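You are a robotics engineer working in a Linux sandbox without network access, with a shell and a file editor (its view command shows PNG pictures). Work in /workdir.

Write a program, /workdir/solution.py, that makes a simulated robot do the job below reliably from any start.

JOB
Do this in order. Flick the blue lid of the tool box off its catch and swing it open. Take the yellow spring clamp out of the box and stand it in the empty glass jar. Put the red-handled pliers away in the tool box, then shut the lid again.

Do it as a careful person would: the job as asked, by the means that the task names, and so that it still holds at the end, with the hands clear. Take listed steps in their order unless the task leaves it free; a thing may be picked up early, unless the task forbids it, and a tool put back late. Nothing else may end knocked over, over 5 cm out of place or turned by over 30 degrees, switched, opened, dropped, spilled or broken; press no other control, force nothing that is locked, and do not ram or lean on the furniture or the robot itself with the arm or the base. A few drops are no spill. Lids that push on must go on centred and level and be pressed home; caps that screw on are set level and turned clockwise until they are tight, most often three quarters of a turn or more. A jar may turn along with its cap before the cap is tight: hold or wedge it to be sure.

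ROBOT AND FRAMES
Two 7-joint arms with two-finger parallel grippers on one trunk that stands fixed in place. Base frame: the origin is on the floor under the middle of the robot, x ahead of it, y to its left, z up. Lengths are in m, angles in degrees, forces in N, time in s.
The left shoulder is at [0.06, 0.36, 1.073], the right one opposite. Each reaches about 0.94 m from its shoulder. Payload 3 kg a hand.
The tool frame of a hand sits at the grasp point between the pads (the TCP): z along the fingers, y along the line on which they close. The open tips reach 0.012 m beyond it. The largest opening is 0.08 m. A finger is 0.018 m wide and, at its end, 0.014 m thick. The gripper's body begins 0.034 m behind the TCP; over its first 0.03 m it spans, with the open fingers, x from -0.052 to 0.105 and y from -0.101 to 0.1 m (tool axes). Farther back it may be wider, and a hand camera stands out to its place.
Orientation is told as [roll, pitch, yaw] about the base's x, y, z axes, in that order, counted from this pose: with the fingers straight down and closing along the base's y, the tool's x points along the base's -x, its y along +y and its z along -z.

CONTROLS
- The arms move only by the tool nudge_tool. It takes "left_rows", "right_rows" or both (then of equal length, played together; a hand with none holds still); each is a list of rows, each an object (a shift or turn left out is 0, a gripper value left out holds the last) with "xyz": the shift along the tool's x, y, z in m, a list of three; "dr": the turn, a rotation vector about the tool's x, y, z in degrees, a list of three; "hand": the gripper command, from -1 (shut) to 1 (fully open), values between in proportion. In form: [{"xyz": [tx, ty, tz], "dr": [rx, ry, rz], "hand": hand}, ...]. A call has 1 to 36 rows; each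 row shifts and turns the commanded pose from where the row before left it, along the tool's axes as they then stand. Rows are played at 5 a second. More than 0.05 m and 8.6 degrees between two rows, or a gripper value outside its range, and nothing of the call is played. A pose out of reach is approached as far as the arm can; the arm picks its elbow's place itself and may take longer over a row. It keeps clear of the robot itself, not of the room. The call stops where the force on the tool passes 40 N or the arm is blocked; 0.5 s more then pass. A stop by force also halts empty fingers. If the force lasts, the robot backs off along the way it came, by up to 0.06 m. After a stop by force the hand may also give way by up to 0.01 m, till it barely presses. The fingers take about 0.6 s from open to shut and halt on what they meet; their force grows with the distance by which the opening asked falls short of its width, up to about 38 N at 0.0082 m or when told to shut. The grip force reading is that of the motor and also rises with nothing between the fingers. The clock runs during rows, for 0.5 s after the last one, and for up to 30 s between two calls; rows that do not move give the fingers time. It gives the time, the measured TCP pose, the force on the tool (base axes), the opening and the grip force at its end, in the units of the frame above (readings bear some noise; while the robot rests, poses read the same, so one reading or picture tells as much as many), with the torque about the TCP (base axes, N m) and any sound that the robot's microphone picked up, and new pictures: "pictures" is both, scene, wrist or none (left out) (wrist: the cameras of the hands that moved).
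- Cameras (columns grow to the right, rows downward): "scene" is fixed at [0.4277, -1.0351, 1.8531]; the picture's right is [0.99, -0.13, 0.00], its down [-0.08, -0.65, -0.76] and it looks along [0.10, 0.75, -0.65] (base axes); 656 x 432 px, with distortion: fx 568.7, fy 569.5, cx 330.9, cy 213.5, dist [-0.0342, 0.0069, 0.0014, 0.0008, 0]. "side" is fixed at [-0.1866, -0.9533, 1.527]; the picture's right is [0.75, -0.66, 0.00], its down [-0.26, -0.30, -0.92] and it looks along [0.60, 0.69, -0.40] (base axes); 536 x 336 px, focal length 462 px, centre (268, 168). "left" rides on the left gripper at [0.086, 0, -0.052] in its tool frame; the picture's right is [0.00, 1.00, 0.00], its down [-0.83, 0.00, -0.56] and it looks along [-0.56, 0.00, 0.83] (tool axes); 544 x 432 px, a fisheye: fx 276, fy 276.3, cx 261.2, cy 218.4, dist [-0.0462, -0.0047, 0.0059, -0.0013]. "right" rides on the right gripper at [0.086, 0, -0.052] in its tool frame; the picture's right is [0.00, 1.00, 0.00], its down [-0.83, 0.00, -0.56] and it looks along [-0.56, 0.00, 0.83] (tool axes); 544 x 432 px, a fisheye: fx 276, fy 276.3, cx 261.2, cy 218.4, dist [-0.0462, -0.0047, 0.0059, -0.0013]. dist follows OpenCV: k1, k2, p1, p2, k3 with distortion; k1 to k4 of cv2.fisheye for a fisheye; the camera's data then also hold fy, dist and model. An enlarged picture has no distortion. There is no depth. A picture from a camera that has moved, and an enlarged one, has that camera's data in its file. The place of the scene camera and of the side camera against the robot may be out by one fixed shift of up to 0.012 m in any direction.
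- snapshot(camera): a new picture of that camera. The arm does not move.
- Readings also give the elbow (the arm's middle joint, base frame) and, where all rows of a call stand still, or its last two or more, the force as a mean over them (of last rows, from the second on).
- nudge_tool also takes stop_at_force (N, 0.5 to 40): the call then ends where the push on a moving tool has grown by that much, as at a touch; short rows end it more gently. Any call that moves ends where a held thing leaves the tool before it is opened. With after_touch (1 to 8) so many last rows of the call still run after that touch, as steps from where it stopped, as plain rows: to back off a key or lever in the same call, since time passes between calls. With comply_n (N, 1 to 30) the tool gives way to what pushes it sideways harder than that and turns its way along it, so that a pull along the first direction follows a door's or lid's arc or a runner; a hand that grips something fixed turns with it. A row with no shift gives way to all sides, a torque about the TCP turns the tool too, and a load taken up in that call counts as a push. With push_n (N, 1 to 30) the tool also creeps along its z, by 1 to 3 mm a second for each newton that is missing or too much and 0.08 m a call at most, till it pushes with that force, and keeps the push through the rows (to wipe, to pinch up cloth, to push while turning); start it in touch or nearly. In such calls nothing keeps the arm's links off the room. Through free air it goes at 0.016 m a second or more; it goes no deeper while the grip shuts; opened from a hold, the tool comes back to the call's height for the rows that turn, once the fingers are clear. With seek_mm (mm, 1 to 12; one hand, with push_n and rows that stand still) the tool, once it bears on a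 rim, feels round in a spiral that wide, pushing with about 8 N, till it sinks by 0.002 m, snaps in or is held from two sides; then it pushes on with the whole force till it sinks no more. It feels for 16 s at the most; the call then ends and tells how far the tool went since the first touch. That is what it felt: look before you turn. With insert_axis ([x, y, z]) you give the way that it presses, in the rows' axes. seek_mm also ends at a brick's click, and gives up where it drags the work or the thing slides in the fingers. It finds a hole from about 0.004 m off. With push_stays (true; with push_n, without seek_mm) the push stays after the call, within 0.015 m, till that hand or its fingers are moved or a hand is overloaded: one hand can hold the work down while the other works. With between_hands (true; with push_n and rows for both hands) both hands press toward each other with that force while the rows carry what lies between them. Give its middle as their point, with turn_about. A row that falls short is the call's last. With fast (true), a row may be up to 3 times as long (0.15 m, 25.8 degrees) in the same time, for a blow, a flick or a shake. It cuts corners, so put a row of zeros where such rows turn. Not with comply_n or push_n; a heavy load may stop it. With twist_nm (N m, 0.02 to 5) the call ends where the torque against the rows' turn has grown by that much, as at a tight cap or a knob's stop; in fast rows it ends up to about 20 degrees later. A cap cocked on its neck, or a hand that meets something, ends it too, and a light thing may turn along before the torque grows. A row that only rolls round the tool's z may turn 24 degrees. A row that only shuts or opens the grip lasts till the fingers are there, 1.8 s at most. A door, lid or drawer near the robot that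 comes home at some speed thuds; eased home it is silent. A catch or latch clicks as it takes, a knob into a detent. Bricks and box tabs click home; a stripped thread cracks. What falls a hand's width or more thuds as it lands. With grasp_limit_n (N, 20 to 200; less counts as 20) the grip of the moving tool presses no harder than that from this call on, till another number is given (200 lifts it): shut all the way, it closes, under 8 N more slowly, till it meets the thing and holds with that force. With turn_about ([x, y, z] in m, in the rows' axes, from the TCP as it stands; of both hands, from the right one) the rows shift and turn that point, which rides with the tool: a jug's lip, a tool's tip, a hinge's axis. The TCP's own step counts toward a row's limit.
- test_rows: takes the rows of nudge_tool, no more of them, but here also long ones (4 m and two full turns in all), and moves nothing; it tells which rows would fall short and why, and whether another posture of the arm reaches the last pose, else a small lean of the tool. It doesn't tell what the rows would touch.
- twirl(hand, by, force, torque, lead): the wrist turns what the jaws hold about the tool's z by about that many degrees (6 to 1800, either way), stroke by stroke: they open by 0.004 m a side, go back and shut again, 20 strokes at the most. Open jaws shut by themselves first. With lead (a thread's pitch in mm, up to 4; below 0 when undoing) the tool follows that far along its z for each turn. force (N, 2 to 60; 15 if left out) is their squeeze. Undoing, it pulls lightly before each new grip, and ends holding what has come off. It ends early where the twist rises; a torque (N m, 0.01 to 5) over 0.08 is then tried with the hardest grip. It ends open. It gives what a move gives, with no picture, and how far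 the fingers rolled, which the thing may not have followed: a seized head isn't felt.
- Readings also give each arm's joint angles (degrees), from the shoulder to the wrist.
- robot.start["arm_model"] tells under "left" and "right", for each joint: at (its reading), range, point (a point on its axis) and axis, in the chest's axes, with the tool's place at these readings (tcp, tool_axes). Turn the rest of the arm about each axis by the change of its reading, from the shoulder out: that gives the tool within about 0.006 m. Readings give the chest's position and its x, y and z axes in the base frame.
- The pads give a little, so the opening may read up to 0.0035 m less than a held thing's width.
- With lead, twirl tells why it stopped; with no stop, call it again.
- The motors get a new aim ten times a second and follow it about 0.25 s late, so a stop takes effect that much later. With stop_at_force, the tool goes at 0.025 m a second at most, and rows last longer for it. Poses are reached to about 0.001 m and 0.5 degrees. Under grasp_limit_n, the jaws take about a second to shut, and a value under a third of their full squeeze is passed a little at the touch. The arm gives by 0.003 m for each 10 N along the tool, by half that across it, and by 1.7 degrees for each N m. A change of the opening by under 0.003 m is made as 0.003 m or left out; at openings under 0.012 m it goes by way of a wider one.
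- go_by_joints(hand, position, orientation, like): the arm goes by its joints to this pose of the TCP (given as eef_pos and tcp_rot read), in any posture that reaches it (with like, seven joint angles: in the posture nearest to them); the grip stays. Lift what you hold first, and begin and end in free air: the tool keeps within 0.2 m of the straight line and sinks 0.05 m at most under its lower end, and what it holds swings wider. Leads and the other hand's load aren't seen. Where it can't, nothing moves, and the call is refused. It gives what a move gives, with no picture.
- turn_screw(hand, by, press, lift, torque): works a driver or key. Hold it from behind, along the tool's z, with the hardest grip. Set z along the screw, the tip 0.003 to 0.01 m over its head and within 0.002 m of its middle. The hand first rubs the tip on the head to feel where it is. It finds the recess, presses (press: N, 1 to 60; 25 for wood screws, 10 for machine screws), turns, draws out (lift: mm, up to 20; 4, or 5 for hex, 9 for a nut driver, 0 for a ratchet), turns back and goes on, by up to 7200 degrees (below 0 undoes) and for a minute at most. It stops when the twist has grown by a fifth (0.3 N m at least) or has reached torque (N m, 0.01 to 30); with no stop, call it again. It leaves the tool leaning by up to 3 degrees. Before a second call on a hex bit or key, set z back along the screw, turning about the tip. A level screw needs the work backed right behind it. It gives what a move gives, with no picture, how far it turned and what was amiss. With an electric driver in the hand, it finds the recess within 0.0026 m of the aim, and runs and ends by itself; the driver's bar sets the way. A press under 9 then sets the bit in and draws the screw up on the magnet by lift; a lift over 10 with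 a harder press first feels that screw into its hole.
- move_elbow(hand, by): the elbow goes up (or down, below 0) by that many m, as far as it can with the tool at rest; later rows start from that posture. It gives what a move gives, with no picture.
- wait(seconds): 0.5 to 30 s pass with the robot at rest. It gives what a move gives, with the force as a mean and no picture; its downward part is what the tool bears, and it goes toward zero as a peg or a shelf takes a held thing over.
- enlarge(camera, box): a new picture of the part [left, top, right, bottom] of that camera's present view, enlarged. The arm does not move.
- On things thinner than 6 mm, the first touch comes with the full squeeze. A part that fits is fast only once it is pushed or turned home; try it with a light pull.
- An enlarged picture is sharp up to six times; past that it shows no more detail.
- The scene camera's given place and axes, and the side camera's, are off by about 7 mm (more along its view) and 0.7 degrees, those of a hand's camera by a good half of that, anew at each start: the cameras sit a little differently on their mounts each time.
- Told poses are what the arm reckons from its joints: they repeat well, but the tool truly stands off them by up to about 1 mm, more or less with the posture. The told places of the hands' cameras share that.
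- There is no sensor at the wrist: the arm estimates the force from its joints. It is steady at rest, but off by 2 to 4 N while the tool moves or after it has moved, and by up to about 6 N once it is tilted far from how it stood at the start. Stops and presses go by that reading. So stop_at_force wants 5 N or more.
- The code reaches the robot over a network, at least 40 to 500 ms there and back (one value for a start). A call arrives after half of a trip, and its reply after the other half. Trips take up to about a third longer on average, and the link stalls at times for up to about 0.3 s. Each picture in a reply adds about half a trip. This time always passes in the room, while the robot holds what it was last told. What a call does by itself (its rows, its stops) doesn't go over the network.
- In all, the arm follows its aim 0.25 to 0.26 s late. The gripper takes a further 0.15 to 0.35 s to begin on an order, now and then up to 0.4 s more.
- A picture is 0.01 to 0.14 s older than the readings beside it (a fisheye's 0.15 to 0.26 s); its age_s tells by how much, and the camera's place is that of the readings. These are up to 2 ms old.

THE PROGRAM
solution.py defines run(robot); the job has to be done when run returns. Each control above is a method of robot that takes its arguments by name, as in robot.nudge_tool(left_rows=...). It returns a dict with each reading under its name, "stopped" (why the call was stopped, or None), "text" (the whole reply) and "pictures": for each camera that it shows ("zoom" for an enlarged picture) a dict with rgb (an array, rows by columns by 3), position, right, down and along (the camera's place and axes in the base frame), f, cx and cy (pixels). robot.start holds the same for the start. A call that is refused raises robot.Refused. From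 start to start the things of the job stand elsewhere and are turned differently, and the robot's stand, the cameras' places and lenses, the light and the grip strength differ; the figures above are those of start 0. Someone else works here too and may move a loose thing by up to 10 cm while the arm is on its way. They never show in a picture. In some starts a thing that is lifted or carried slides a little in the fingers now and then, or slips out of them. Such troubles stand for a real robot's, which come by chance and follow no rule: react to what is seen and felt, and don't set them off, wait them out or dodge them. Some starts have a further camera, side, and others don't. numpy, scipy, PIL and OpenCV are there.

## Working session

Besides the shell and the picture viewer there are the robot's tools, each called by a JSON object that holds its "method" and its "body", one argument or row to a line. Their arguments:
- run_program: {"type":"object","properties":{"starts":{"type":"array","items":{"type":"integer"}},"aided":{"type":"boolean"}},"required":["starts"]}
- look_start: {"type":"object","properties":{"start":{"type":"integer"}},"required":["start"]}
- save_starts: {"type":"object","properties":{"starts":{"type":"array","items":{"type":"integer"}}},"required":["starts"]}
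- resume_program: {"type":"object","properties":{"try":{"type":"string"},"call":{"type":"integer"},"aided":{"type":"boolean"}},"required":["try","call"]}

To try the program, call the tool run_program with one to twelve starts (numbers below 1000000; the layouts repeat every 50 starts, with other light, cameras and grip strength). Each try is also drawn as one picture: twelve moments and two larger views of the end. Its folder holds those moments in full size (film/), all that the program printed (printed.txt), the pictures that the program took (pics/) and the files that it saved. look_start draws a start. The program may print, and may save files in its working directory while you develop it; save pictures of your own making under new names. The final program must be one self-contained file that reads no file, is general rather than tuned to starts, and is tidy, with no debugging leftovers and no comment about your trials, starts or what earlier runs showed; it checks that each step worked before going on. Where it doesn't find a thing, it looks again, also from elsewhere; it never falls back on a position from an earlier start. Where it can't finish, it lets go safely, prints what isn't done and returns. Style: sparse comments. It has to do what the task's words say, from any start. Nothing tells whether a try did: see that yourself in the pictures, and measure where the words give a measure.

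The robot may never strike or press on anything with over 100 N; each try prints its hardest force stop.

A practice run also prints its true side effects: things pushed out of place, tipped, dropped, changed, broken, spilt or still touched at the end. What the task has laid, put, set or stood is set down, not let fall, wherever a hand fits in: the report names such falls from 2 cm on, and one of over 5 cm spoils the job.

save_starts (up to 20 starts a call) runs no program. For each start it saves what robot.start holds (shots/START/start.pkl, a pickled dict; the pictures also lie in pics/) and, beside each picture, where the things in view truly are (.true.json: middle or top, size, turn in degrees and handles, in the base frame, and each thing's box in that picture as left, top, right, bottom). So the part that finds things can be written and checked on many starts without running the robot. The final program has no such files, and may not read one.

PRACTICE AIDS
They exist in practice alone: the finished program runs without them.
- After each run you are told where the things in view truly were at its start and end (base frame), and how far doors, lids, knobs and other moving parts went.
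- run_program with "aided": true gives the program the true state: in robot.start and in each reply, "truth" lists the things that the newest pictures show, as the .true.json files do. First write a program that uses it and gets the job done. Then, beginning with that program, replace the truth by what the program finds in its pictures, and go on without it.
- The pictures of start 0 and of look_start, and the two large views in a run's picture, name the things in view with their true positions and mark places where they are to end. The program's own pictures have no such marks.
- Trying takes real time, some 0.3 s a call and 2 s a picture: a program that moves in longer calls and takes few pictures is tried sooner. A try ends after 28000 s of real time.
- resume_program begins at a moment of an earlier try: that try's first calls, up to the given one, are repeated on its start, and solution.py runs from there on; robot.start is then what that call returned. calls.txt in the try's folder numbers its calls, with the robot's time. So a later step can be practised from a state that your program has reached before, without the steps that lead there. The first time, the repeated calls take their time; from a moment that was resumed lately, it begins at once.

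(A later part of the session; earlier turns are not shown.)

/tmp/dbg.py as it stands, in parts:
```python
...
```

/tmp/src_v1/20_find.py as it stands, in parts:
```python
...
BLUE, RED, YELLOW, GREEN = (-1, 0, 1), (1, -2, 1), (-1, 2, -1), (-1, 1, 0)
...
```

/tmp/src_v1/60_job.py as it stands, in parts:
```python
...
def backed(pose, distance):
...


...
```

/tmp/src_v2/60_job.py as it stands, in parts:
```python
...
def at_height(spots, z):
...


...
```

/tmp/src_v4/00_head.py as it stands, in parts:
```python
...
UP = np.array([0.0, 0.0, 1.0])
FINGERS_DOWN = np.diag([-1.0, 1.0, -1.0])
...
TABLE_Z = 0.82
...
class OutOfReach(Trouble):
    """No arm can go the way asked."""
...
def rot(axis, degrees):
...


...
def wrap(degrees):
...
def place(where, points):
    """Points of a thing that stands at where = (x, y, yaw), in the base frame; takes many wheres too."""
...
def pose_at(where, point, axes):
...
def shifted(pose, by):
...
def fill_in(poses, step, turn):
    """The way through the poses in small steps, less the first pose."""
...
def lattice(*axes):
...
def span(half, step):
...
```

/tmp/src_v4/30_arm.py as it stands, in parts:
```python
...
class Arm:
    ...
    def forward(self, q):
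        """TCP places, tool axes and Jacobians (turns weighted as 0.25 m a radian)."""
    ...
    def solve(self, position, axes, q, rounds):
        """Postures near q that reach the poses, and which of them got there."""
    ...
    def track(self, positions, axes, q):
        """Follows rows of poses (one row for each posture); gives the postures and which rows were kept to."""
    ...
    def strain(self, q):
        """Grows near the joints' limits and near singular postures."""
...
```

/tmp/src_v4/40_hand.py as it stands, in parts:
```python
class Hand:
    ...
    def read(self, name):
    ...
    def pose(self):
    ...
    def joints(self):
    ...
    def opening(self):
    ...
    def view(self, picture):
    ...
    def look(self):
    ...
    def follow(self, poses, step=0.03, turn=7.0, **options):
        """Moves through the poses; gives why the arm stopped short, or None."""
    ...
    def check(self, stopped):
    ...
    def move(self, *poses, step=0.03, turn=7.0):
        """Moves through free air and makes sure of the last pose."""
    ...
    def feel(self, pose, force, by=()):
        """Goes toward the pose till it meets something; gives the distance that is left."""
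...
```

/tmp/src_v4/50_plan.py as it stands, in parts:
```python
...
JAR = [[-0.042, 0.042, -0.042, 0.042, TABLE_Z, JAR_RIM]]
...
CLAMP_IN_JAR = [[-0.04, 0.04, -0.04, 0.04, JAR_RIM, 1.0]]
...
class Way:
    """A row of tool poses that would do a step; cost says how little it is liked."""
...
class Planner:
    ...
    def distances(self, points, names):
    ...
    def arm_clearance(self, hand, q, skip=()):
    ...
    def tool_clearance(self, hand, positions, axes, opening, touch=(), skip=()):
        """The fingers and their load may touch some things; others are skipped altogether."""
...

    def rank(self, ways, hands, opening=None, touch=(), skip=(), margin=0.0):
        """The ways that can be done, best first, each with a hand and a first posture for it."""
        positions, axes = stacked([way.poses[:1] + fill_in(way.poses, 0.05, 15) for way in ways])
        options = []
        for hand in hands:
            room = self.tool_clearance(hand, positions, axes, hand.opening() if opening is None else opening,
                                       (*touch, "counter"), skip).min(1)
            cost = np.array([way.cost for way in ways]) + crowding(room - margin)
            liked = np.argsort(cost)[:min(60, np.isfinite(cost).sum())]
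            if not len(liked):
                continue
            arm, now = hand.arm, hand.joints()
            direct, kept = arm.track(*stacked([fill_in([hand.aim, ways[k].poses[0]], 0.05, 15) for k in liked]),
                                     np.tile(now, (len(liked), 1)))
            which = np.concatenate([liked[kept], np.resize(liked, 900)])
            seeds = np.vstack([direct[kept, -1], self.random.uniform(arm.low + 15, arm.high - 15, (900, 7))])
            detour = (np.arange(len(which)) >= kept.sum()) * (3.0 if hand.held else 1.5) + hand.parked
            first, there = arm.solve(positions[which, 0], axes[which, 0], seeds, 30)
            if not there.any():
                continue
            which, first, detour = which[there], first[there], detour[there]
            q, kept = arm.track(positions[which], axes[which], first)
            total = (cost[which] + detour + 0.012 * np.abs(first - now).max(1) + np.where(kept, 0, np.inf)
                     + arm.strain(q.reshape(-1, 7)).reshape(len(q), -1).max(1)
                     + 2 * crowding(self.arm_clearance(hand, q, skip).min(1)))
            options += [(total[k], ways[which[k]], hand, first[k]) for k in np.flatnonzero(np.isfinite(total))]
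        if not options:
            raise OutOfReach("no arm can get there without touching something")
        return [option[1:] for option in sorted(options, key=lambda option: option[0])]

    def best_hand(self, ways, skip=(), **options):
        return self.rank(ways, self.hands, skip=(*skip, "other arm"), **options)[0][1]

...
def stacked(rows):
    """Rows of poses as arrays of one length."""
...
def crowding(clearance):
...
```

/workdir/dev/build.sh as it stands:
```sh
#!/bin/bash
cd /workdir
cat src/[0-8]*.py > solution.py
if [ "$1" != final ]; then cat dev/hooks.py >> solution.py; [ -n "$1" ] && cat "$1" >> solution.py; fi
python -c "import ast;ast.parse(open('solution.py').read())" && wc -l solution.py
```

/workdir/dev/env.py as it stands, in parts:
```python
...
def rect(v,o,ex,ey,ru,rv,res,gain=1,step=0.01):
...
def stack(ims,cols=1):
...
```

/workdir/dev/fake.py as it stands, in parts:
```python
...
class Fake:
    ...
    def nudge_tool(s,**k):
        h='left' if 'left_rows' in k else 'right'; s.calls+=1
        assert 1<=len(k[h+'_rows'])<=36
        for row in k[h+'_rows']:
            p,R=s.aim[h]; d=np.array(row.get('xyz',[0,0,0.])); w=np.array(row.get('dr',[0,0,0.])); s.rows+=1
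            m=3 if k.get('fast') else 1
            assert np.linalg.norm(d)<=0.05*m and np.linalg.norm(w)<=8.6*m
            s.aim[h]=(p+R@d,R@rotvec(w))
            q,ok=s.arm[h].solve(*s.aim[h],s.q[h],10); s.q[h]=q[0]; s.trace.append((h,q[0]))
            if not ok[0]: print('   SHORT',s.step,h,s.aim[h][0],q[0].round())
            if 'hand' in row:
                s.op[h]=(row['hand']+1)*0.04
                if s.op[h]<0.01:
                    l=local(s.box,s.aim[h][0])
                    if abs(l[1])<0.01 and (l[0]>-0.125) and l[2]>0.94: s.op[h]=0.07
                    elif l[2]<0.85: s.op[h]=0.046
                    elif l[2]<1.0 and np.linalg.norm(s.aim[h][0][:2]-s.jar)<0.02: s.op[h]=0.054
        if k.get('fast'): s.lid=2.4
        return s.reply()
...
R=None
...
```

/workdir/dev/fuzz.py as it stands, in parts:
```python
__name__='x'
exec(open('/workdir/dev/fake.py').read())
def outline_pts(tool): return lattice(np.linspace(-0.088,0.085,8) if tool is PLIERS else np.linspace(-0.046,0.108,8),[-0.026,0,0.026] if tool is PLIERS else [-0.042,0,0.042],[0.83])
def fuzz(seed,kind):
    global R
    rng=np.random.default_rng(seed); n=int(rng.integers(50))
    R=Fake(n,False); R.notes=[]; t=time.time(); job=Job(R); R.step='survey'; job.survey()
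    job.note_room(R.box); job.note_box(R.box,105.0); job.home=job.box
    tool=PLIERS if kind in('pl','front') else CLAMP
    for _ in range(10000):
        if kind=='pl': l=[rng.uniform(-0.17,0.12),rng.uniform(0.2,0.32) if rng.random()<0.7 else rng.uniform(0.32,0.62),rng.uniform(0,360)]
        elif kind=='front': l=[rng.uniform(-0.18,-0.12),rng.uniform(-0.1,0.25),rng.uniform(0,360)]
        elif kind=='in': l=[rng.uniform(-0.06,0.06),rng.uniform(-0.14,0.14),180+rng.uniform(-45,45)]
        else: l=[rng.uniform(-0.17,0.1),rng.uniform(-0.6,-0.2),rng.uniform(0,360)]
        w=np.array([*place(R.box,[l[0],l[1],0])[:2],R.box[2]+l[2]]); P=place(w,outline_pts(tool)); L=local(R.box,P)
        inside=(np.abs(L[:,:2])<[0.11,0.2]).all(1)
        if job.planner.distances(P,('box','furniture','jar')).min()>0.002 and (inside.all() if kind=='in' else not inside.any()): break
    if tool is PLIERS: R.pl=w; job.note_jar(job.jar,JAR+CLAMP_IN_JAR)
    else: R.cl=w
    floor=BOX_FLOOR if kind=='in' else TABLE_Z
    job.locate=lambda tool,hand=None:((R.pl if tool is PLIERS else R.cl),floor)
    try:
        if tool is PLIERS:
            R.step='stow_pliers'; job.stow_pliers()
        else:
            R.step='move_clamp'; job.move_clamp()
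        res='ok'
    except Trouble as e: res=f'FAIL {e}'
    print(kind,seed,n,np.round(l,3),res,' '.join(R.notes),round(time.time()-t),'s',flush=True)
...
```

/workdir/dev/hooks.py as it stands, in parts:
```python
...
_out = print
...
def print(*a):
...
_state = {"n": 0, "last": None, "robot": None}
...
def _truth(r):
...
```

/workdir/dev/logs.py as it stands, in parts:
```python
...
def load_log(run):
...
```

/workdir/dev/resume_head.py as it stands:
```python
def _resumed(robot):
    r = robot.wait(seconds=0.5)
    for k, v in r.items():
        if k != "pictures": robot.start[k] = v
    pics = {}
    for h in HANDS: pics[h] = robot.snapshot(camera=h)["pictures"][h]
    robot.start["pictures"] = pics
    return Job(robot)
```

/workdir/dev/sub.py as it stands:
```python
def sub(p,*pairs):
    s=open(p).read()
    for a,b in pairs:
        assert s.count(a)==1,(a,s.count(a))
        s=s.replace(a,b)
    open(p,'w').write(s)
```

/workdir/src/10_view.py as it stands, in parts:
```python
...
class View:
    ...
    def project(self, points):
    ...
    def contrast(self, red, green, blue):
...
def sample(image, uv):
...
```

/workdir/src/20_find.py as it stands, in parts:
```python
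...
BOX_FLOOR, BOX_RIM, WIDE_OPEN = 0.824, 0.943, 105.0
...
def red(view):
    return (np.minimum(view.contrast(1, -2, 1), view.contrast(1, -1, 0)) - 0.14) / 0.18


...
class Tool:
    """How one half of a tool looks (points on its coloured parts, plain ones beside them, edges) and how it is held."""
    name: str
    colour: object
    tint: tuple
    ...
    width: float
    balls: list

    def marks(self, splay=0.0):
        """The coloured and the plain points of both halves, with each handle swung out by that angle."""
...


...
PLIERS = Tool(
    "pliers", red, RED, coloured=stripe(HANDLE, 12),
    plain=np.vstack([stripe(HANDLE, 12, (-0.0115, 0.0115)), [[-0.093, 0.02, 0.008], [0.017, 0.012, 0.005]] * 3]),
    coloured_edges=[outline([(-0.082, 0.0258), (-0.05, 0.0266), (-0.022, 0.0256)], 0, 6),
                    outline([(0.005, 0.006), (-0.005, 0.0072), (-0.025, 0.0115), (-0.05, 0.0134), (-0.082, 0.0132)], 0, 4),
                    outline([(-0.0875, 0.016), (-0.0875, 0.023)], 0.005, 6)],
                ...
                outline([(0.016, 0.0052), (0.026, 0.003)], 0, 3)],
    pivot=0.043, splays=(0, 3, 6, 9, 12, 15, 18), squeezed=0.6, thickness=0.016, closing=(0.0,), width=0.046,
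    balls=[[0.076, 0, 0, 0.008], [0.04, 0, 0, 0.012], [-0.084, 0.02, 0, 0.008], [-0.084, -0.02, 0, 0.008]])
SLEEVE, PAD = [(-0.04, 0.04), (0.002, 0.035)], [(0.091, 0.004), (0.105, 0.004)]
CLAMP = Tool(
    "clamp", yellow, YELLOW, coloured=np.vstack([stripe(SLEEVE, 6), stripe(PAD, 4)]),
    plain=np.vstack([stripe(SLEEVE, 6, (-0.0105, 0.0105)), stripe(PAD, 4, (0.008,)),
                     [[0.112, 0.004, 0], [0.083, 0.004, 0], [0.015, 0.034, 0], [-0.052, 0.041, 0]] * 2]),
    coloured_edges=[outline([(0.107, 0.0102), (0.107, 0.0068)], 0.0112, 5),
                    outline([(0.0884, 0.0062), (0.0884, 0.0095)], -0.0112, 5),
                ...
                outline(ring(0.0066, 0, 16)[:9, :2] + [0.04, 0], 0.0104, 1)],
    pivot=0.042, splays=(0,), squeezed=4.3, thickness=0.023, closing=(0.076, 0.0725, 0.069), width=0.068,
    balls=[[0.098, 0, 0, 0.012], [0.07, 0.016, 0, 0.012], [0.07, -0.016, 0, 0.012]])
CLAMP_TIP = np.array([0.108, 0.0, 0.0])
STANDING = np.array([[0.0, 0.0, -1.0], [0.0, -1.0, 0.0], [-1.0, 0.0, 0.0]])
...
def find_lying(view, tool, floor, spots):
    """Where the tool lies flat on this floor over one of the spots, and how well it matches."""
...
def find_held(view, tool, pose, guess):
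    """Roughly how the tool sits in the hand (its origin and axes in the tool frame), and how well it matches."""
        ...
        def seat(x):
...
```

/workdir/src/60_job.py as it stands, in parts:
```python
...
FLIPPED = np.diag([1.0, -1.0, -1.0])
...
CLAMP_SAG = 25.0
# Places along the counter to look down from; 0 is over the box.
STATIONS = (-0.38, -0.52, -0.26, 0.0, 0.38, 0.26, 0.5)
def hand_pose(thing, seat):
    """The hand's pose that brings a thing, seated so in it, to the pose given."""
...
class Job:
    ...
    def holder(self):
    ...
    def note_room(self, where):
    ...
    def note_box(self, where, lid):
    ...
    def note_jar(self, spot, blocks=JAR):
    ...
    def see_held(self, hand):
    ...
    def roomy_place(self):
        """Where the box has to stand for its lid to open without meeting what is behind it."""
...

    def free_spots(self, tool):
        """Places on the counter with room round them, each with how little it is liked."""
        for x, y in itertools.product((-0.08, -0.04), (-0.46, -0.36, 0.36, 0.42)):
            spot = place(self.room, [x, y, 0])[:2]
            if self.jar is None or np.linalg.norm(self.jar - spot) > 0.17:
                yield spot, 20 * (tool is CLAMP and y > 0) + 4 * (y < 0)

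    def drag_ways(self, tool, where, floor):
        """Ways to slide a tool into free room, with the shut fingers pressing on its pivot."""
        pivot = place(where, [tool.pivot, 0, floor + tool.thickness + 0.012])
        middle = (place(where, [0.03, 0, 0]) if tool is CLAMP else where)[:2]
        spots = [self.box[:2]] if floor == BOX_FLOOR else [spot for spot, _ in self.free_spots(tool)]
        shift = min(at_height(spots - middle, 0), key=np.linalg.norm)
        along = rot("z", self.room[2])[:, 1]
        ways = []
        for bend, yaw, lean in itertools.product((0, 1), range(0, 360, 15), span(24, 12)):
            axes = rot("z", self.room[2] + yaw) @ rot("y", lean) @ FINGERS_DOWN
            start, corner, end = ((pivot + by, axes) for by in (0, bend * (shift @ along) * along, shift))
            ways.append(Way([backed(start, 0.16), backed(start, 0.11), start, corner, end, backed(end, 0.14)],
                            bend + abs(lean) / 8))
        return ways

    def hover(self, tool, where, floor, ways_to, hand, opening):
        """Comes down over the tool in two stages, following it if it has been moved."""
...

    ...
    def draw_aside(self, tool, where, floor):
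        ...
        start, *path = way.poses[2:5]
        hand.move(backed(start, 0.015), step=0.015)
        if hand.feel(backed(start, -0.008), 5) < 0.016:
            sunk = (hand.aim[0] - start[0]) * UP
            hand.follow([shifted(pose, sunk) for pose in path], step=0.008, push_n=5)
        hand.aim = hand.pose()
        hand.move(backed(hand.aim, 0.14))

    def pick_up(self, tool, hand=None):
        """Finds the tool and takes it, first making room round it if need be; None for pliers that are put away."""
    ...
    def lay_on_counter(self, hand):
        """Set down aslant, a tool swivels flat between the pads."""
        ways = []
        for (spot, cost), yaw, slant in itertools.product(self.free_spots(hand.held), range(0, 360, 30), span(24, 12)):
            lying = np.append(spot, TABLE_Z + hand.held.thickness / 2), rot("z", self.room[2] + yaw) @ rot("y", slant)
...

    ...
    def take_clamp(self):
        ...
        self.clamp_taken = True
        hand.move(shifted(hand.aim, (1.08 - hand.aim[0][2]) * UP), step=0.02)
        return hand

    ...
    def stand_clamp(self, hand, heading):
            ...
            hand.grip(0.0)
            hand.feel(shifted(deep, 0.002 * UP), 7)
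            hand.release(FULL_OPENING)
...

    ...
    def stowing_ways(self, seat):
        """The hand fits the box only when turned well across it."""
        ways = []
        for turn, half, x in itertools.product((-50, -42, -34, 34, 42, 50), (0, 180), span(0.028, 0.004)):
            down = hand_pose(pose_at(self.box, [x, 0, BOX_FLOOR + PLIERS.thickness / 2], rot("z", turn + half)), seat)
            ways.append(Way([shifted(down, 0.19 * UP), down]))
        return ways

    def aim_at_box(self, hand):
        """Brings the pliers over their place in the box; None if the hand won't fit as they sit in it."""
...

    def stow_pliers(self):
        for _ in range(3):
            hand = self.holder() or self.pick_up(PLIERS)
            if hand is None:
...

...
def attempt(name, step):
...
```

```bash
cd /workdir; cat > /tmp/e.py <<'E'
exec(open('/workdir/dev/sub.py').read())
s=open('src/50_plan.py').read()
a=s.index('    def rank('); b=s.index('    def best_hand(')
s=s[:a]+'''    def postures(self, hand, positions, axes, skip):
        """First postures from which the arm can keep to these rows of poses: each with its cost and its row."""
        arm, now, rows = hand.arm, hand.joints(), np.arange(len(positions))
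        approaches = [fill_in([hand.aim, first], 0.05, 15) for first in zip(positions[:, 0], axes[:, 0])]
        direct, kept = arm.track(*stacked(approaches), np.tile(now, (len(rows), 1)))
        rows = np.concatenate([rows[kept], np.resize(rows, 900)])
        seeds = np.vstack([direct[kept, -1], self.random.uniform(arm.low + 15, arm.high - 15, (900, 7))])
        detour = (np.arange(len(rows)) >= kept.sum()) * (3.0 if hand.held else 1.5) + hand.parked
        first, there = arm.solve(positions[rows, 0], axes[rows, 0], seeds, 30)
        if not there.any():
            return []
        rows, first, detour = rows[there], first[there], detour[there]
        q, kept = arm.track(positions[rows], axes[rows], first)
        cost = (detour + 0.012 * np.abs(first - now).max(1) + arm.strain(q.reshape(-1, 7)).reshape(len(q), -1).max(1)
                + 2 * crowding(self.arm_clearance(hand, q, skip).min(1)))
        return [(cost[k], rows[k], first[k]) for k in np.flatnonzero(kept & np.isfinite(cost))]

    def rank(self, ways, hands, opening=None, touch=(), skip=(), margin=0.0):
        """The ways that can be done, best first, each with a hand and a first posture for it."""
        positions, axes = stacked([way.poses[:1] + fill_in(way.poses, 0.05, 15) for way in ways])
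        options = []
        for hand in hands:
            room = self.tool_clearance(hand, positions, axes, hand.opening() if opening is None else opening,
                                       (*touch, "counter"), skip).min(1)
            cost = np.array([way.cost for way in ways]) + crowding(room - margin)
            order = np.argsort(cost)[:np.isfinite(cost).sum()]
            for liked in filter(len, (order[:60], order[60::len(order) // 150 + 1])):
                found = self.postures(hand, positions[liked], axes[liked], skip)
                options += [(cost[liked[k]] + effort, ways[liked[k]], hand, first) for effort, k, first in found]
                if found:
                    break
        if not options:
            raise OutOfReach("no arm can get there without touching something")
        return [option[1:] for option in sorted(options, key=lambda option: option[0])]

'''+s[b:]
open('src/50_plan.py','w').write(s)
sub('src/20_find.py',('    balls: list\n','    presses: list\n    balls: list\n'),
 ('''width=0.046,
''','''width=0.046,
    presses=[(0.043, 0), (0.07, 0), (-0.01, 0.019), (-0.01, -0.019)],
'''),('''width=0.068,
''','''width=0.068,
    presses=[(0.042, 0), (-0.015, 0.03), (-0.015, -0.03), (0.065, 0.022), (0.065, -0.022)],
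'''))
s=open('src/60_job.py').read()
a=s.index('    def free_spots('); b=s.index('    def hover(')
s=s[:a]+'''    def free_spots(self, tool):
        """Places on the counter with room round them, each with how little it is liked."""
        for x, y in itertools.product((-0.08, -0.04), (-0.58, -0.46, -0.34, 0.35, 0.42)):
            spot = place(self.room, [x, y, 0])[:2]
            if self.jar is None or np.linalg.norm(self.jar - spot) > 0.16:
                yield spot, 20 * (tool is CLAMP and y > 0) + 4 * (y < 0)

    def drag_ways(self, tool, where, floor):
        """Ways to slide a tool into free room, straight or round a corner, with the shut fingers pressing on it."""
        middle = place(where, [0.03 if tool is CLAMP else 0, 0, 0])[:2]
        spots = [self.box[:2]] if floor == BOX_FLOOR else [spot for spot, _ in self.free_spots(tool)]
        shift = min(at_height(spots - middle, 0), key=np.linalg.norm)
        along = rot("z", self.room[2])[:, 1]
        points = place(where, at_height(tool.presses, floor + tool.thickness + 0.012))
        ways = []
        for (k, point), bend, yaw, lean in itertools.product(enumerate(points), (0, 1), range(0, 360, 20), span(36, 12)):
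            axes = rot("z", self.room[2] + yaw) @ rot("y", lean) @ FINGERS_DOWN
            start, corner, end = ((point + by, axes) for by in (0, bend * (shift @ along) * along, shift))
            ways.append(Way([backed(start, 0.16), backed(start, 0.11), start, corner, end, backed(end, 0.14)],
                            bend + abs(lean) / 8 + (k > 0)))
        return ways

'''+s[b:]
open('src/60_job.py','w').write(s)
sub('src/60_job.py',
('''        hand.move(backed(start, 0.015), step=0.015)
        if hand.feel(backed(start, -0.008), 5) < 0.016:
            sunk = (hand.aim[0] - start[0]) * UP
            hand.follow([shifted(pose, sunk) for pose in path], step=0.008, push_n=5)
''','''        hand.move(shifted(start, 0.015 * UP), step=0.015)
        if hand.feel(shifted(start, -0.01 * UP), 5) < 0.018:
            sunk = (hand.aim[0] - start[0]) * UP
            hand.follow([shifted(pose, sunk) for pose in path], step=0.008, push_n=5, insert_axis=(-UP @ start[1]).tolist())
'''),
('''        hand.move(shifted(hand.aim, (1.08 - hand.aim[0][2]) * UP), step=0.02)
''','''        hand.check(hand.follow([shifted(hand.aim, (1.08 - hand.aim[0][2]) * UP)], step=0.02))
        hand.aim = hand.pose()
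'''))
sub('dev/fake.py',("            if not ok[0]: print('   SHORT'","            if not ok[0] and s.v: print('   SHORT'"),
("        if k.get('fast'): s.lid=2.4","        if not ok[0]: s.aim[h]=tuple(x[0] for x in s.arm[h].forward(s.q[h])[:2]); s.notes.append('SHORT')\n        if k.get('fast'): s.lid=2.4"))
sub('dev/fuzz.py',("job.note_room(R.box); job.note_box(R.box,105.0); job.home=job.box","job.note_room(R.box); job.note_box(R.box,105.0); job.home=job.box; R.box=job.roomy_place(); job.note_box(R.box,105.0)"))
E
python /tmp/e.py; export OMP_NUM_THREADS=1 OPENBLAS_NUM_THREADS=1; (timeout 550 python dev/fuzz.py pl 0 90 > /tmp/f1.txt 2>&1 &  (timeout 550 python dev/fuzz.py in 0 40;  timeout 150 python dev/fuzz.py front 0 15; timeout 150 python dev/fuzz.py out 0 25) > /tmp/f2.txt 2>&1; wait); cat /tmp/f1.txt /tmp/f2.txt | awk '{k[$1]++} END{for(i in k) print i,k[i]}'; grep -h 'FAIL\|Error\|NOROUTE\|DRAG.*DRAG' /tmp/f1.txt /tmp/f2.txt | cut -c1-200
```

```text
front 15
in 40
out 25
pl 90
pl 12 30 [ -0.095   0.254 168.533] FAIL no clear route for the right arm r (p lean 20 cost 5.0) NOROUTE NOROUTE NOROUTE NOROUTE 12 s
pl 80 45 [ -0.165   0.271 210.857] FAIL no arm can get there without touching something r (p lean 15 cost 3.5) 2 s
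in 38 12 [ -0.     -0.017 178.613] FAIL no arm can get there without touching something r 2 s
out 1 23 [-0.06  -0.38   9.921] FAIL no arm can get there without touching something r 2 s
out 15 46 [  0.041  -0.262 199.841] FAIL no arm can get there without touching something r 2 s
```

```bash
cd /workdir; python /tmp/dbg.py pl:12 pl:80 in:38 out:1 out:15 2>&1 | grep -v SHORT | cut -c1-200; grep -c DRAG /tmp/f1.txt /tmp/f2.txt; grep -c STAGE /tmp/f1.txt; awk '{print $(NF-1)}' /tmp/f1.txt /tmp/f2.txt | sort -n | tail -3
```

```text
  OOR reach aim_at_box 180 right tool ok 0 best room [0.0025 0.0025 0.0025] box [ 0.616  0.    -0.   ]
      box 0.0025
pl 12 30 [ -0.095   0.254 168.533] FAIL no clear route for the right arm r (p lean 20 cost 5.0) NOROUTE NOROUTE NOROUTE NOROUTE 10 s
  OOR reach aim_at_box 180 right tool ok 0 best room [0.0032 0.0032 0.0032] box [ 0.666  0.    -0.   ]
      box 0.0032
  OOR reach lay_on_counter 240 right tool ok 190 best room [0.0487 0.0487 0.0487] box [ 0.666  0.    -0.   ]
pl 80 45 [ -0.165   0.271 210.857] FAIL no arm can get there without touching something r (p lean 15 cost 3.5) 2 s
  OOR reach hover 30 right tool ok 1 best room [ 0.0024 -0.0052 -0.011 ] box [ 0.666  0.    -0.   ]
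      box 0.0024
      lid 0.0026
  OOR reach hover 1260 right tool ok 0 best room [-0.004  -0.004  -0.0041] box [ 0.666  0.    -0.   ]
      box -0.004
      lid 0.0079
  OOR reach hover 1260 left tool ok 0 best room [-0.004  -0.004  -0.0041] box [ 0.666  0.    -0.   ]
      box -0.004
      lid 0.0079
in 38 12 [ -0.     -0.017 178.613] FAIL no arm can get there without touching something r 2 s
  OOR reach hover 30 right tool ok 0 best room [-0.0298 -0.0298 -0.031 ] box [ 0.666  0.05  -0.   ]
      counter -0.018
      furniture -0.018
      jar -0.0298
  OOR reach hover 1260 right tool ok 0 best room [-0.0159 -0.0191 -0.02  ] box [ 0.666  0.05  -0.   ]
      box -0.0159
      jar -0.0019
  OOR reach hover 1260 left tool ok 0 best room [-0.0159 -0.0191 -0.02  ] box [ 0.666  0.05  -0.   ]
      box -0.0159
      jar -0.0019
out 1 23 [-0.06  -0.38   9.921] FAIL no arm can get there without touching something r 3 s
  OOR reach hover 30 right tool ok 0 best room [-0.0182 -0.0182 -0.0205] box [ 0.666  0.    -0.   ]
      counter -0.018
      box -0.0182
  OOR reach hover 1260 right tool ok 0 best room [-0.0252 -0.0252 -0.0252] box [ 0.666  0.    -0.   ]
      box -0.0252
      lid 0.0003
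  OOR reach hover 1260 left tool ok 0 best room [-0.0252 -0.0252 -0.0252] box [ 0.666  0.    -0.   ]
      box -0.0252
      lid 0.0003
out 15 46 [  0.041  -0.262 199.841] FAIL no arm can get there without touching something r 3 s
/tmp/f1.txt:26
/tmp/f2.txt:28
10
7
8
12
```

```bash
cd /workdir; cat > /tmp/e.py <<'E'
exec(open('/workdir/dev/sub.py').read())
s=open('src/60_job.py').read()
a=s.index('    def free_spots('); b=s.index('    def hover(')
s=s[:a]+'''    def free_spots(self, tool):
        """Places on the counter with room round them, each with how little it is liked."""
        for x, y in itertools.product((-0.11, -0.05), (-0.6, -0.46, -0.32, 0.35, 0.42)):
            spot = place(self.room, [x, y, TABLE_Z])
            room = self.planner.distances(spot, ("jar",))
            if room > 0.085:
                yield spot[:2], 20 * (tool is CLAMP and y > 0) + 4 * (y < 0) + 4 * (room < 0.12) + (x < -0.1)

    def drag_ways(self, tool, where, floor):
        """Ways to slide a tool toward free room, straight or round a corner, with the shut fingers pressing on it."""
        middle = place(where, [0.03 if tool is CLAMP else 0, 0, 0])[:2]
        spots = [self.box[:2]] if floor == BOX_FLOOR else [spot for spot, _ in self.free_spots(tool)]
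        shift = min(at_height(spots - middle, 0), key=np.linalg.norm)
        along = rot("z", self.room[2])[:, 1]
        routes = [(0, shift, 0), ((shift @ along) * along, shift, 1), (0, shift / 3, 4)]
        points = place(where, at_height(tool.presses, floor + tool.thickness + 0.012))
        ways = []
        for (k, point), (*legs, cost), yaw, lean in itertools.product(enumerate(points), routes, range(0, 360, 20), span(36, 12)):
            start = point, rot("z", self.room[2] + yaw) @ rot("y", lean) @ FINGERS_DOWN
            corner, end = (shifted(start, leg) for leg in legs)
            ways.append(Way([backed(start, 0.16), backed(start, 0.11), start, corner, end, backed(end, 0.14)],
                            cost + abs(lean) / 8 + (k > 0)))
        return ways

'''+s[b:]
open('src/60_job.py','w').write(s)
E
python /tmp/e.py; cat > dev/x_slant.py <<'E'
def _run(robot):
    job = _resumed(robot); hand = job.hands[1]; job.hands[0].parked=True
    job.note_room([0.679,0,0]); job.note_box(np.array([0.669,0,0]),104); job.note_jar(np.array([0.609,-0.403]),JAR+CLAMP_IN_JAR); job.home=job.room
    hand=job.pick_up(PLIERS)
    for slant in (12,-24,24,-12):
        lying=np.array([0.6,0.38,TABLE_Z+0.008]), (hand.pose()[1]@hand.seat[1])
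        x=lying[1][:,0]; yaw=np.degrees(np.arctan2(x[1],x[0]))
        down=hand_pose((lying[0],rot('z',yaw)@rot('y',slant)),hand.seat)
        hand.move(shifted(down,0.12*UP)); hand.move(shifted(down,0.05*UP))
        left=hand.feel(shifted(down,-0.003*UP),9)
        hand.look()
        _out('slant',slant,'left',round(left,4),hand.read('ft_force'),hand.read('finger_force'),_truth(_state['last']).get('pliers'))
        hand.move(shifted(down,0.12*UP)); job.see_held(hand)
        _out('seat',Rotation.from_matrix(hand.seat[1]@FLIPPED).as_euler('YZX',degrees=True))
    attempt('stow',job.stow_pliers); attempt('shut',job.shut_lid)
E
cat dev/resume_head.py dev/x_slant.py > /tmp/x.py; dev/build.sh /tmp/x.py
```

```text
1634 solution.py
```

{"method": "resume_program", "body": {
  "try": "032_start12",
  "call": 73,
  "aided": true
}}

```text
start 12: the program ran to its end; ended at 247 s after 75 calls; force stops 0; side effects: none; picture: runs/035_start12/film.png
truly, at the start (base frame, m): tool box lid middle [0.679, 0.0, 0.987], turned to -0.0 degrees (shut 0.0, open 105.0); preserving jar middle [0.609, -0.402, 0.876], turned -17.0 degrees; pliers middle [0.65, 0.268, 0.828], turned -173.0 degrees; cheese safe right door middle [0.439, 0.57, 1.3], turned to 0.0 degrees (shut 0.0, open 95.0)
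truly, at the end (base frame, m): tool box lid middle [0.677, -0.002, 0.987], turned to -0.0 degrees (shut 0.0, open 105.0); spring clamp middle [0.613, -0.423, 0.904], turned -63.0 degrees; preserving jar middle [0.609, -0.403, 0.876], turned -16.0 degrees; tool box middle [0.678, -0.002, 0.882], turned -90.0 degrees; slow cooker heat dial middle [0.833, 0.09, 0.872], turned to 210.0 degrees (shut 210.0, open 0.0); jam table spoon drawer middle [0.759, -0.092, 0.715], slid to 0.0 (shut 0.0, open 0.352); left hot plate heat dial middle [0.793, -0.265, 0.863], turned to 210.0 degrees (shut 210.0, open 0.0)
truly, parts that move: tool box lid turns from 0 (shut) to 105 (open) degrees: -0 at the start, -0 to 105 on the way, -0 at the end; cheese safe right door turns from 0 (shut) to 95 (open) degrees: 0 at the start, 0 to 0 on the way, 0 at the end; balance weights pan turns from -9 (shut) to 9 (open) degrees: -0 at the start, -0 to -0 on the way, -0 at the end; jam table lid drawer slides from 0 (shut) to 352 (open) mm: 0 at the start, 0 to 0 on the way, 0 at the end; balance beam turns from -7 (shut) to 7 (open) degrees: 0 at the start, 0 to 0 on the way, 0 at the end; slow cooker heat dial turns from 210 (shut) to 0 (open) degrees: 210 at the start, 210 to 210 on the way, 210 at the end; jam table cover drawer slides from 0 (shut) to 352 (open) mm: 0 at the start, 0 to 0 on the way, 0 at the end; left hot plate heat dial turns from 210 (shut) to 0 (open) degrees: 210 at the start, 210 to 210 on the way, 210 at the end
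slant 12 left 0.0049 [-1.   0.3 -0.6] 23.2 {'name': 'pliers', 'centre': [0.605, 0.385, 0.83], 'size': [0.173, 0.04, 0.016], 'yaw': 144.0, 'tilt': 3, 'foot_top_z': [0.817, 0.842], 'handles': [[0.633, 0.355, 0.832]]}
seat [10.5587  0.6121 -0.1228]
slant -24 left 0.0087 [ 1.1 -1.1 -1.1] 23.2 {'name': 'pliers', 'centre': [0.606, 0.384, 0.828], 'size': [0.173, 0.04, 0.016], 'yaw': 143.0, 'tilt': 1, 'foot_top_z': [0.819, 0.838], 'handles': [[0.634, 0.353, 0.827]]}
seat [-10.0312   0.4049   0.1003]
slant 24 left 0.0026 [-2.   0.9  4.5] 22.9 {'name': 'pliers', 'centre': [0.608, 0.383, 0.83], 'size': [0.173, 0.04, 0.016], 'yaw': 144.0, 'tilt': 4, 'foot_top_z': [0.817, 0.843], 'handles': [[0.637, 0.353, 0.832]]}
seat [11.4399  0.1105 -0.0549]
slant -12 left 0.0073 [-0.1  0.8 -0.7] 23.5 {'name': 'pliers', 'centre': [0.607, 0.385, 0.829], 'size': [0.173, 0.04, 0.016], 'yaw': 145.0, 'tilt': 2, 'foot_top_z': [0.819, 0.838], 'handles': [[0.635, 0.356, 0.828]]}
seat [ 3.5236 -0.2663 -0.0391]
```

```bash
cd /workdir; W=200 dev/tr.sh 035_start12 4 20 | grep -v travel; cat > /tmp/e.py <<'E'
exec(open('/workdir/dev/sub.py').read())
sub('src/60_job.py',
('''        for turn, half, x in itertools.product((-50, -42, -34, 34, 42, 50), (0, 180), span(0.028, 0.004)):
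            down = hand_pose(pose_at(self.box, [x, 0, BOX_FLOOR + PLIERS.thickness / 2], rot("z", turn + half)), seat)
            ways.append(Way([shifted(down, 0.19 * UP), down]))
''','''        for turn, half, x, slant in itertools.product((-50, -42, -34, 34, 42, 50), (0, 180), span(0.028, 0.004), SLANTS):
            lying = pose_at(self.box, [x, 0, BOX_FLOOR + PLIERS.thickness / 2], rot("z", turn + half) @ rot("y", slant))
            down = hand_pose(lying, seat)
            ways.append(Way([shifted(down, 0.19 * UP), down], abs(slant) / 3))
'''),
('''        """Set down aslant, a tool swivels flat between the pads."""
''',''),
('range(0, 360, 30), span(24, 12)):','range(0, 360, 30), SLANTS):'),
('''# Places along the counter''','''# Set down at such a slant, a tool swivels flat between the pads.
SLANTS = (0, -10, 10, -20, 20)
# Places along the counter'''))
E
python /tmp/e.py; export OMP_NUM_THREADS=1 OPENBLAS_NUM_THREADS=1; (timeout 560 python dev/fuzz.py pl 0 90 > /tmp/f1.txt 2>&1 &  (timeout 250 python dev/fuzz.py in 20 50;  timeout 150 python dev/fuzz.py front 0 10; timeout 150 python dev/fuzz.py out 0 25) > /tmp/f2.txt 2>&1; wait); cat /tmp/f1.txt /tmp/f2.txt | awk '{k[$1]++} END{for(i in k) print i,k[i]}'; grep -h 'FAIL\|Error\|NOROUTE\|DRAG.*DRAG\|STAGE' /tmp/f1.txt /tmp/f2.txt | cut -c1-200
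```

```text
[4] nudge left t=126.7 [0.6191, 0.3794, 1.1195] [-0.1, 0.1, 0.1] F [0.6, -0.9, -1.6] op 0.0201 0.0 q [3, 0, -5, 111, 0, 69, -2]
[5] look left 
 > find_lying 1 ['pliers'] (([ 0.7056, 0.2565, 149. ]), (0.6064805))
== hover
== draw_aside
== hover
[6] nudge left t=133.6 [0.6689, 0.2782, 1.008] [0.0, -0.2, -80.1] F [-0.2, 0.3, -0.2] op 0.0201 0.1 q [4, 15, 3, 109, -1, 57, -72]
[7] nudge left t=134.9 [0.6681, 0.2789, 1.0081] [0.0, -0.2, -80.0] F [-1.7, -0.1, -0.3] op 0.0 19.1 q [4, 15, 3, 109, -1, 56, -72]
[8] look left 
 > find_lying 2 ['pliers'] (([ 0.7096, 0.258 , 150.125 ]), (0.64981747))
[9] nudge left t=136.7 [0.6723, 0.2795, 0.9595] [-0.1, -0.2, -79.1] F [-0.6, 0.2, 1.3] op 0.0 18.4 q [4, 19, 3, 110, -1, 51, -71]
[10] look left 
 > find_lying 3 ['pliers'] (([ 0.7105, 0.2568, 149.375 ]), (0.60304844))
[11] nudge left t=139.4 [0.6736, 0.2789, 0.8632] [-0.2, -0.2, -79.7] F [-0.7, -0.4, -0.2] op 0.0 18.2 q [4, 28, 3, 112, -2, 40, -71]
[12] nudge left t=141.3 [0.6732, 0.279, 0.8439] [-0.2, -0.2, -79.7] F [1.0, -0.4, 1.2] op 0.0 18.5 q [4, 30, 3, 112, -2, 38, -71] stopped in row 6 (left hand): the force on the tool changed by as much
[13] nudge left t=145.2 [0.5976, 0.3706, 0.8433] [0.4, 0.0, -79.8] F [1.8, -4.4, 4.1] op 0.0 18.6 q [-3, 20, 2, 130, -2, 30, -80]
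[14] nudge left t=146.8 [0.5962, 0.3715, 0.9816] [0.2, 0.3, -79.7] F [-0.8, 0.4, -0.4] op 0.0 18.2 q [-4, 4, 3, 127, -1, 48, -80]
== locate
[15] nudge left t=150.3 [0.6193, 0.2606, 1.1169] [0.2, 0.1, 0.2] F [1.4, -0.8, -1.5] op 0.0 18.7 q [4, 2, 7, 109, 0, 69, 10]
[16] nudge left t=151.0 [0.6194, 0.2594, 1.1204] [0.2, 0.1, 0.0] F [-0.7, 1.4, 0.2] op 0.0 18.5 q [4, 2, 7, 109, 0, 69, 10]
[17] look left lid: [0.842, 0.001, 1.037] now=105.0; pliers: [0.648, 0.339, 0.828] yaw=143.0 tilt=1 foot=[0.818, 0.837]; box: [0.667, 0.0, 0.881] yaw=-90.0 tilt=0 foot=[0.82, 0.943]
 > find_lying 4 ['pliers'] (([ 0.6378, 0.3344, 142.5 ]), (0.8928506))
== hover
[18] nudge left t=154.2 [0.6384, 0.3346, 0.9749] [-0.4, 0.0, -37.7] F [-0.1, 0.5, 1.1] op 0.0 18.9 q [-2, 12, 5, 118, -1, 50, -35]
[19] nudge left t=156.0 [0.6377, 0.3345, 0.9747] [-0.3, 0.0, -37.6] F [0.1, -0.1, 1.4] op 0.0799 0.0 q [-2, 12, 5, 118, -1, 50, -34]
[20] look left 
 > find_lying 5 ['pliers'] (([ 0.6402, 0.3358, 143.25 ]), (0.8964245))
front 10
in 30
out 25
pl 90
pl 14 7 [ -0.065   0.578 230.874] ok l (p lean 44 cost 8.2) STAGE l (p lean 0 cost 0.0) 5 s
pl 32 43 [ -0.126   0.228 218.802] FAIL no arm can get there without touching something l (p lean 0 cost 1.0) DRAG l (p lean 0 cost 1.0) 4 s
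```

```bash
cd /workdir; python /tmp/dbg.py pl:32 2>&1 | cut -c1-200; grep -h "find_lying" runs/03[0-5]*/trace.txt | grep -v None | sed 's/.*\[\(.*\)\] ((.*(\([0-9.]*\)))/\1 \2/' | awk '{printf "%s %.2f\n",$1,$2}' | sort -k2 -n | head -30 | tr '\n' ';'
```

```text
  OOR reach hover 132 right tool ok 0 best room [-0.0177 -0.0177 -0.0177] box [  0.5061  -0.4351 -45.    ]
      counter 0.0075
      box -0.0177
  OOR reach hover 132 left tool ok 0 best room [-0.0177 -0.0177 -0.0177] box [  0.5061  -0.4351 -45.    ]
      counter 0.0075
      box -0.0177
  OOR reach look_into_box 6 left tool ok 6 best room [0.0414 0.0392 0.0304] box [  0.5061  -0.4351 -45.    ]
pl 32 43 [ -0.126   0.228 218.802] FAIL no arm can get there without touching something l (p lean 0 cost 1.0) DRAG l (p lean 0 cost 1.0) 5 s
'clamp' 0.07;'clamp' 0.08;'clamp' 0.13;'clamp' 0.15;'clamp' 0.15;'clamp' 0.17;'clamp' 0.19;'clamp' 0.20;'clamp' 0.20;'clamp' 0.21;'clamp' 0.21;'clamp' 0.24;'clamp' 0.25;'clamp' 0.26;'clamp' 0.26;'clamp' 0.26;'clamp' 0.26;'clamp' 0.30;'clamp' 0.30;'clamp' 0.31;'clamp' 0.32;'clamp' 0.32;'clamp' 0.33;'clamp' 0.34;'clamp' 0.34;'clamp' 0.34;'clamp' 0.34;'clamp' 0.34;'clamp' 0.35;'clamp' 0.35;
```

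```bash
cd /workdir; grep "find_lying" runs/03[1-5]*/trace.txt | grep -v None | sed 's/^runs.\([^/]*\).*find_lying \([0-9]*\) \[\(.*\)\] ((.*(\([0-9.]*\)))/\1 \2 \3 \4/' | awk '$4<0.8{printf "%s %s %s %.2f\n",$1,$2,$3,$4}' | sort -k4 -n | tr '\n' ';'; cat > /tmp/a.py <<'E'
exec(open('/workdir/dev/logs.py').read())
V,C=load_log('035_start12'); ims=[]
for e in C[:3]:
    v=V[e[1]]; w=e[3][0]
    im=rect(v,[w[0],w[1],0.83],[0,-1,0],[-1,0,0],(-0.1,0.1),(-0.12,0.12),0.0005,1.5,step=0.05)
    us=lattice(np.arange(-0.12,0.12,0.0005),np.arange(-0.1,0.1,0.0005)); g=np.stack([w[0]-us[:,0],w[1]-us[:,1],0*us[:,0]+0.83],1)
    m=sample(np.clip(red(v),0,1),v.project(g)).reshape(480,400)
    ims+=[im,cv2.cvtColor((m*255).astype(np.uint8),cv2.COLOR_GRAY2BGR)]
cv2.imwrite('/tmp/a.png',cv2.resize(stack(ims,6),None,fx=0.6,fy=0.6))
E
python /tmp/a.py
```

```text
034_start12 2 'pliers' 0.58;035_start12 3 'pliers' 0.60;035_start12 1 'pliers' 0.61;035_start12 2 'pliers' 0.65;031_start9 9 'clamp' 0.66;032_start12 19 'pliers' 0.67;032_start12 20 'pliers' 0.69;032_start12 18 'pliers' 0.71;032_start12 21 'pliers' 0.71;034_start12 1 'pliers' 0.71;032_start12 15 'pliers' 0.73;032_start12 23 'pliers' 0.73;032_start12 22 'pliers' 0.75;032_start11 9 'clamp' 0.79;
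```

View /tmp/a.png

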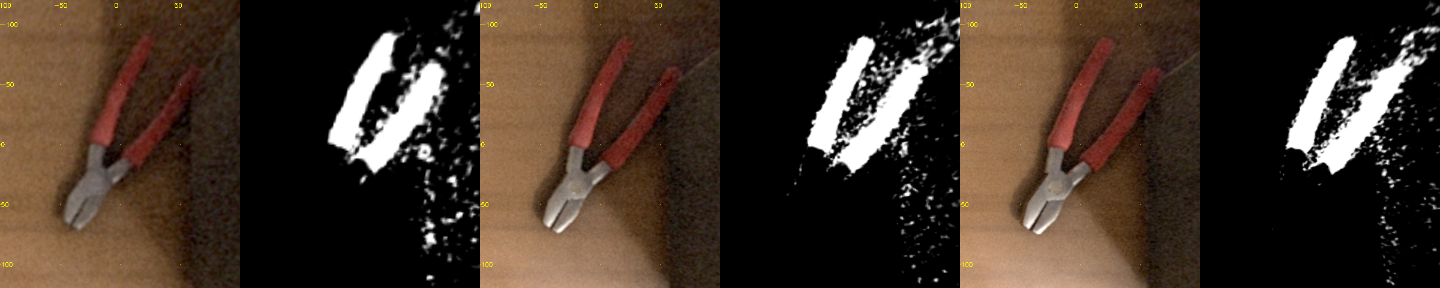

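```bash
cd /workdir; cat > /tmp/a.py <<'E'
exec(open('/workdir/dev/logs.py').read())
on=[];off=[];names=[]
for d in sorted(glob.glob('/workdir/runs/03[0-5]*')):
    try: V,C=load_log(d)
    except Exception: continue
    for e in C:
        if e[0]=='find_lying' and e[2][0]=='pliers' and e[3][1]>0.5:
            v=V[e[1]]; w=e[3][0]; z=e[2][1]+0.0096
            raw=cv2.GaussianBlur(np.minimum(v.contrast(1,-2,1),v.contrast(1,-1,0)),(0,0),1.0)
            best=max(PLIERS.splays,key=lambda s:sample(raw,v.project(place(w,PLIERS.marks(s)[0]+z*UP))).mean())
            c,p=(sample(raw,v.project(place(w,q+z*UP))) for q in PLIERS.marks(best))
            on.append(np.percentile(c,[10,50])); off.append(np.percentile(p,[50,85])); names.append((d[-11:],e[1],e[2][1]))
on=np.array(on);off=np.array(off)
print(len(on)); print('on 10%',np.sort(on[:,0])[:12].round(2),'on50',np.sort(on[:,1])[:12].round(2)); print('off50',np.sort(off[:,0])[-12:].round(2),'off85',np.sort(off[:,1])[-12:].round(2))
print([names[k] for k in np.argsort(on[:,1])[:8]])
E
python /tmp/a.py
```

```text
151
on 10% [0.42 0.45 0.45 0.46 0.48 0.48 0.5  0.53 0.54 0.54 0.58 0.58] on50 [0.62 0.68 0.69 0.69 0.69 0.7  0.7  0.71 0.71 0.71 0.71 0.72]
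off50 [0.08 0.09 0.09 0.1  0.12 0.12 0.13 0.14 0.15 0.15 0.16 0.2 ] off85 [0.26 0.26 0.27 0.27 0.28 0.28 0.3  0.32 0.33 0.33 0.34 0.35]
[('032_start18', 17, 0.82), ('/030_start3', 17, 0.82), ('032_start11', 17, 0.82), ('030_start43', 21, 0.82), ('030_start43', 17, 0.82), ('032_start15', 19, 0.82), ('/031_start4', 18, 0.82), ('/032_start0', 21, 0.82)]
```

```bash
cd /workdir; cat > /tmp/e.py <<'E'
exec(open('/workdir/dev/sub.py').read())
sub('src/20_find.py',('view.contrast(1, -2, 1), view.contrast(1, -1, 0)) - 0.14) / 0.18','view.contrast(*RED), view.contrast(1, -1, 0)) - 0.24) / 0.22'))
sub('src/60_job.py',('''    def aim_at_box(self, hand):''','''    def stowing_hand(self):
        """The hand that has to take the pliers, if only one reaches into the box."""
        options = self.planner.rank(self.stowing_ways((np.zeros(3), FLIPPED)), self.hands, skip=("other arm",))
        able = {hand for _, hand, _ in options}
        return able.pop() if len(able) == 1 else None

    def aim_at_box(self, hand):'''),
('self.holder() or self.pick_up(PLIERS)','self.holder() or self.pick_up(PLIERS, self.stowing_hand())'))
E
python /tmp/e.py; cat > /tmp/a.py <<'E'
exec(open('/workdir/dev/logs.py').read())
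R=[];H=[]
for d in sorted(glob.glob('/workdir/runs/03[0-5]*')):
    try: V,C=load_log(d)
    except Exception: continue
    for e in C:
        if e[0]=='find_lying' and e[2][0]=='pliers':
            v=V[e[1]]; w,m=find_lying(v,PLIERS,*e[2][1:]); w0,m0=e[3]
            R.append((m0,m,0 if w is None or w0 is None else 1000*np.linalg.norm(w[:2]-w0[:2]),0 if w is None or w0 is None else wrap(w[2]-w0[2]),e[2][1]))
        if e[0]=='find_held' and e[2][0]=='pliers':
            v=V[e[1]]; s,m=find_held(v,PLIERS,v.pose,e[2][2]); H.append((e[3][1],m))
R=np.array(R);H=np.array(H)
print(R[np.argsort(R[:,1])[:14]].round(2)); print('moved',np.sort(R[:,2])[-8:].round(1),np.sort(np.abs(R[:,3]))[-8:]); print(H[np.argsort(H[:,1])[:8]].round(2).T)
E
python /tmp/a.py; python dev/fuzz.py pl 32 33; python dev/fake.py 43 44 26
```

```text
[[ 0.67  0.77  5.57 -2.25  0.82]
 [ 0.61  0.79  1.52  1.12  0.82]
 [ 0.58  0.8   0.57 -0.62  0.82]
 [ 0.81  0.8   1.06  0.    0.82]
 [ 0.71  0.8   2.2  -1.88  0.82]
 [ 0.75  0.81  0.75  0.38  0.82]
 [ 0.6   0.81  0.75  0.75  0.82]
 [ 0.69  0.81  4.14 -1.12  0.82]
 [ 0.73  0.82  1.57 -1.12  0.82]
 [ 0.83  0.82  1.53  0.    0.82]
 [ 0.75  0.82  1.68 -0.38  0.82]
 [ 0.71  0.82  1.   -0.75  0.82]
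 [ 0.65  0.83  0.72  0.    0.82]
 [ 0.71  0.84  1.15  0.    0.82]]
moved [1.5 1.6 1.7 1.7 1.9 2.2 4.1 5.6] [0.75  0.75  0.875 1.125 1.125 1.125 1.875 2.25 ]
[[0.73 0.65 0.86 0.74 0.87 0.76 0.87 0.75]
 [0.69 0.69 0.7  0.73 0.76 0.78 0.79 0.8 ]]
pl 32 43 [ -0.126   0.228 218.802] ok r r (p lean 0 cost 1.0) DRAG (p lean 0 cost 1.0) 5 s
43 ok calls 88 rows 452 surve:0 l r (-15,47) open_:13 r (c lean 0 cost 0.0) move_:0 r r (p lean 28 cost 5.7) stow_:4 r (0,47) r shut_:6 14 s
44 ok calls 72 rows 526 surve:0 l l (0,47) open_:0 r (c lean 0 cost 0.0) move_:0 r l l (p lean 0 cost 0.0) stow_:0 l (0,47) l shut_:0 17 s
26 ok calls 75 rows 545 surve:0 l l (0,47) open_:0 r (c lean 0 cost 0.0) move_:0 r l l (p lean 20 cost 3.3) stow_:4 r (0,47) r shut_:0 17 s
```

```bash
cd /workdir; sed -i 's/hand.feel(shifted(deep, 0.002 \* UP), 7)/hand.feel(shifted(deep, -0.001 * UP), 7)/' src/60_job.py; dev/build.sh
```

```text
1619 solution.py
```

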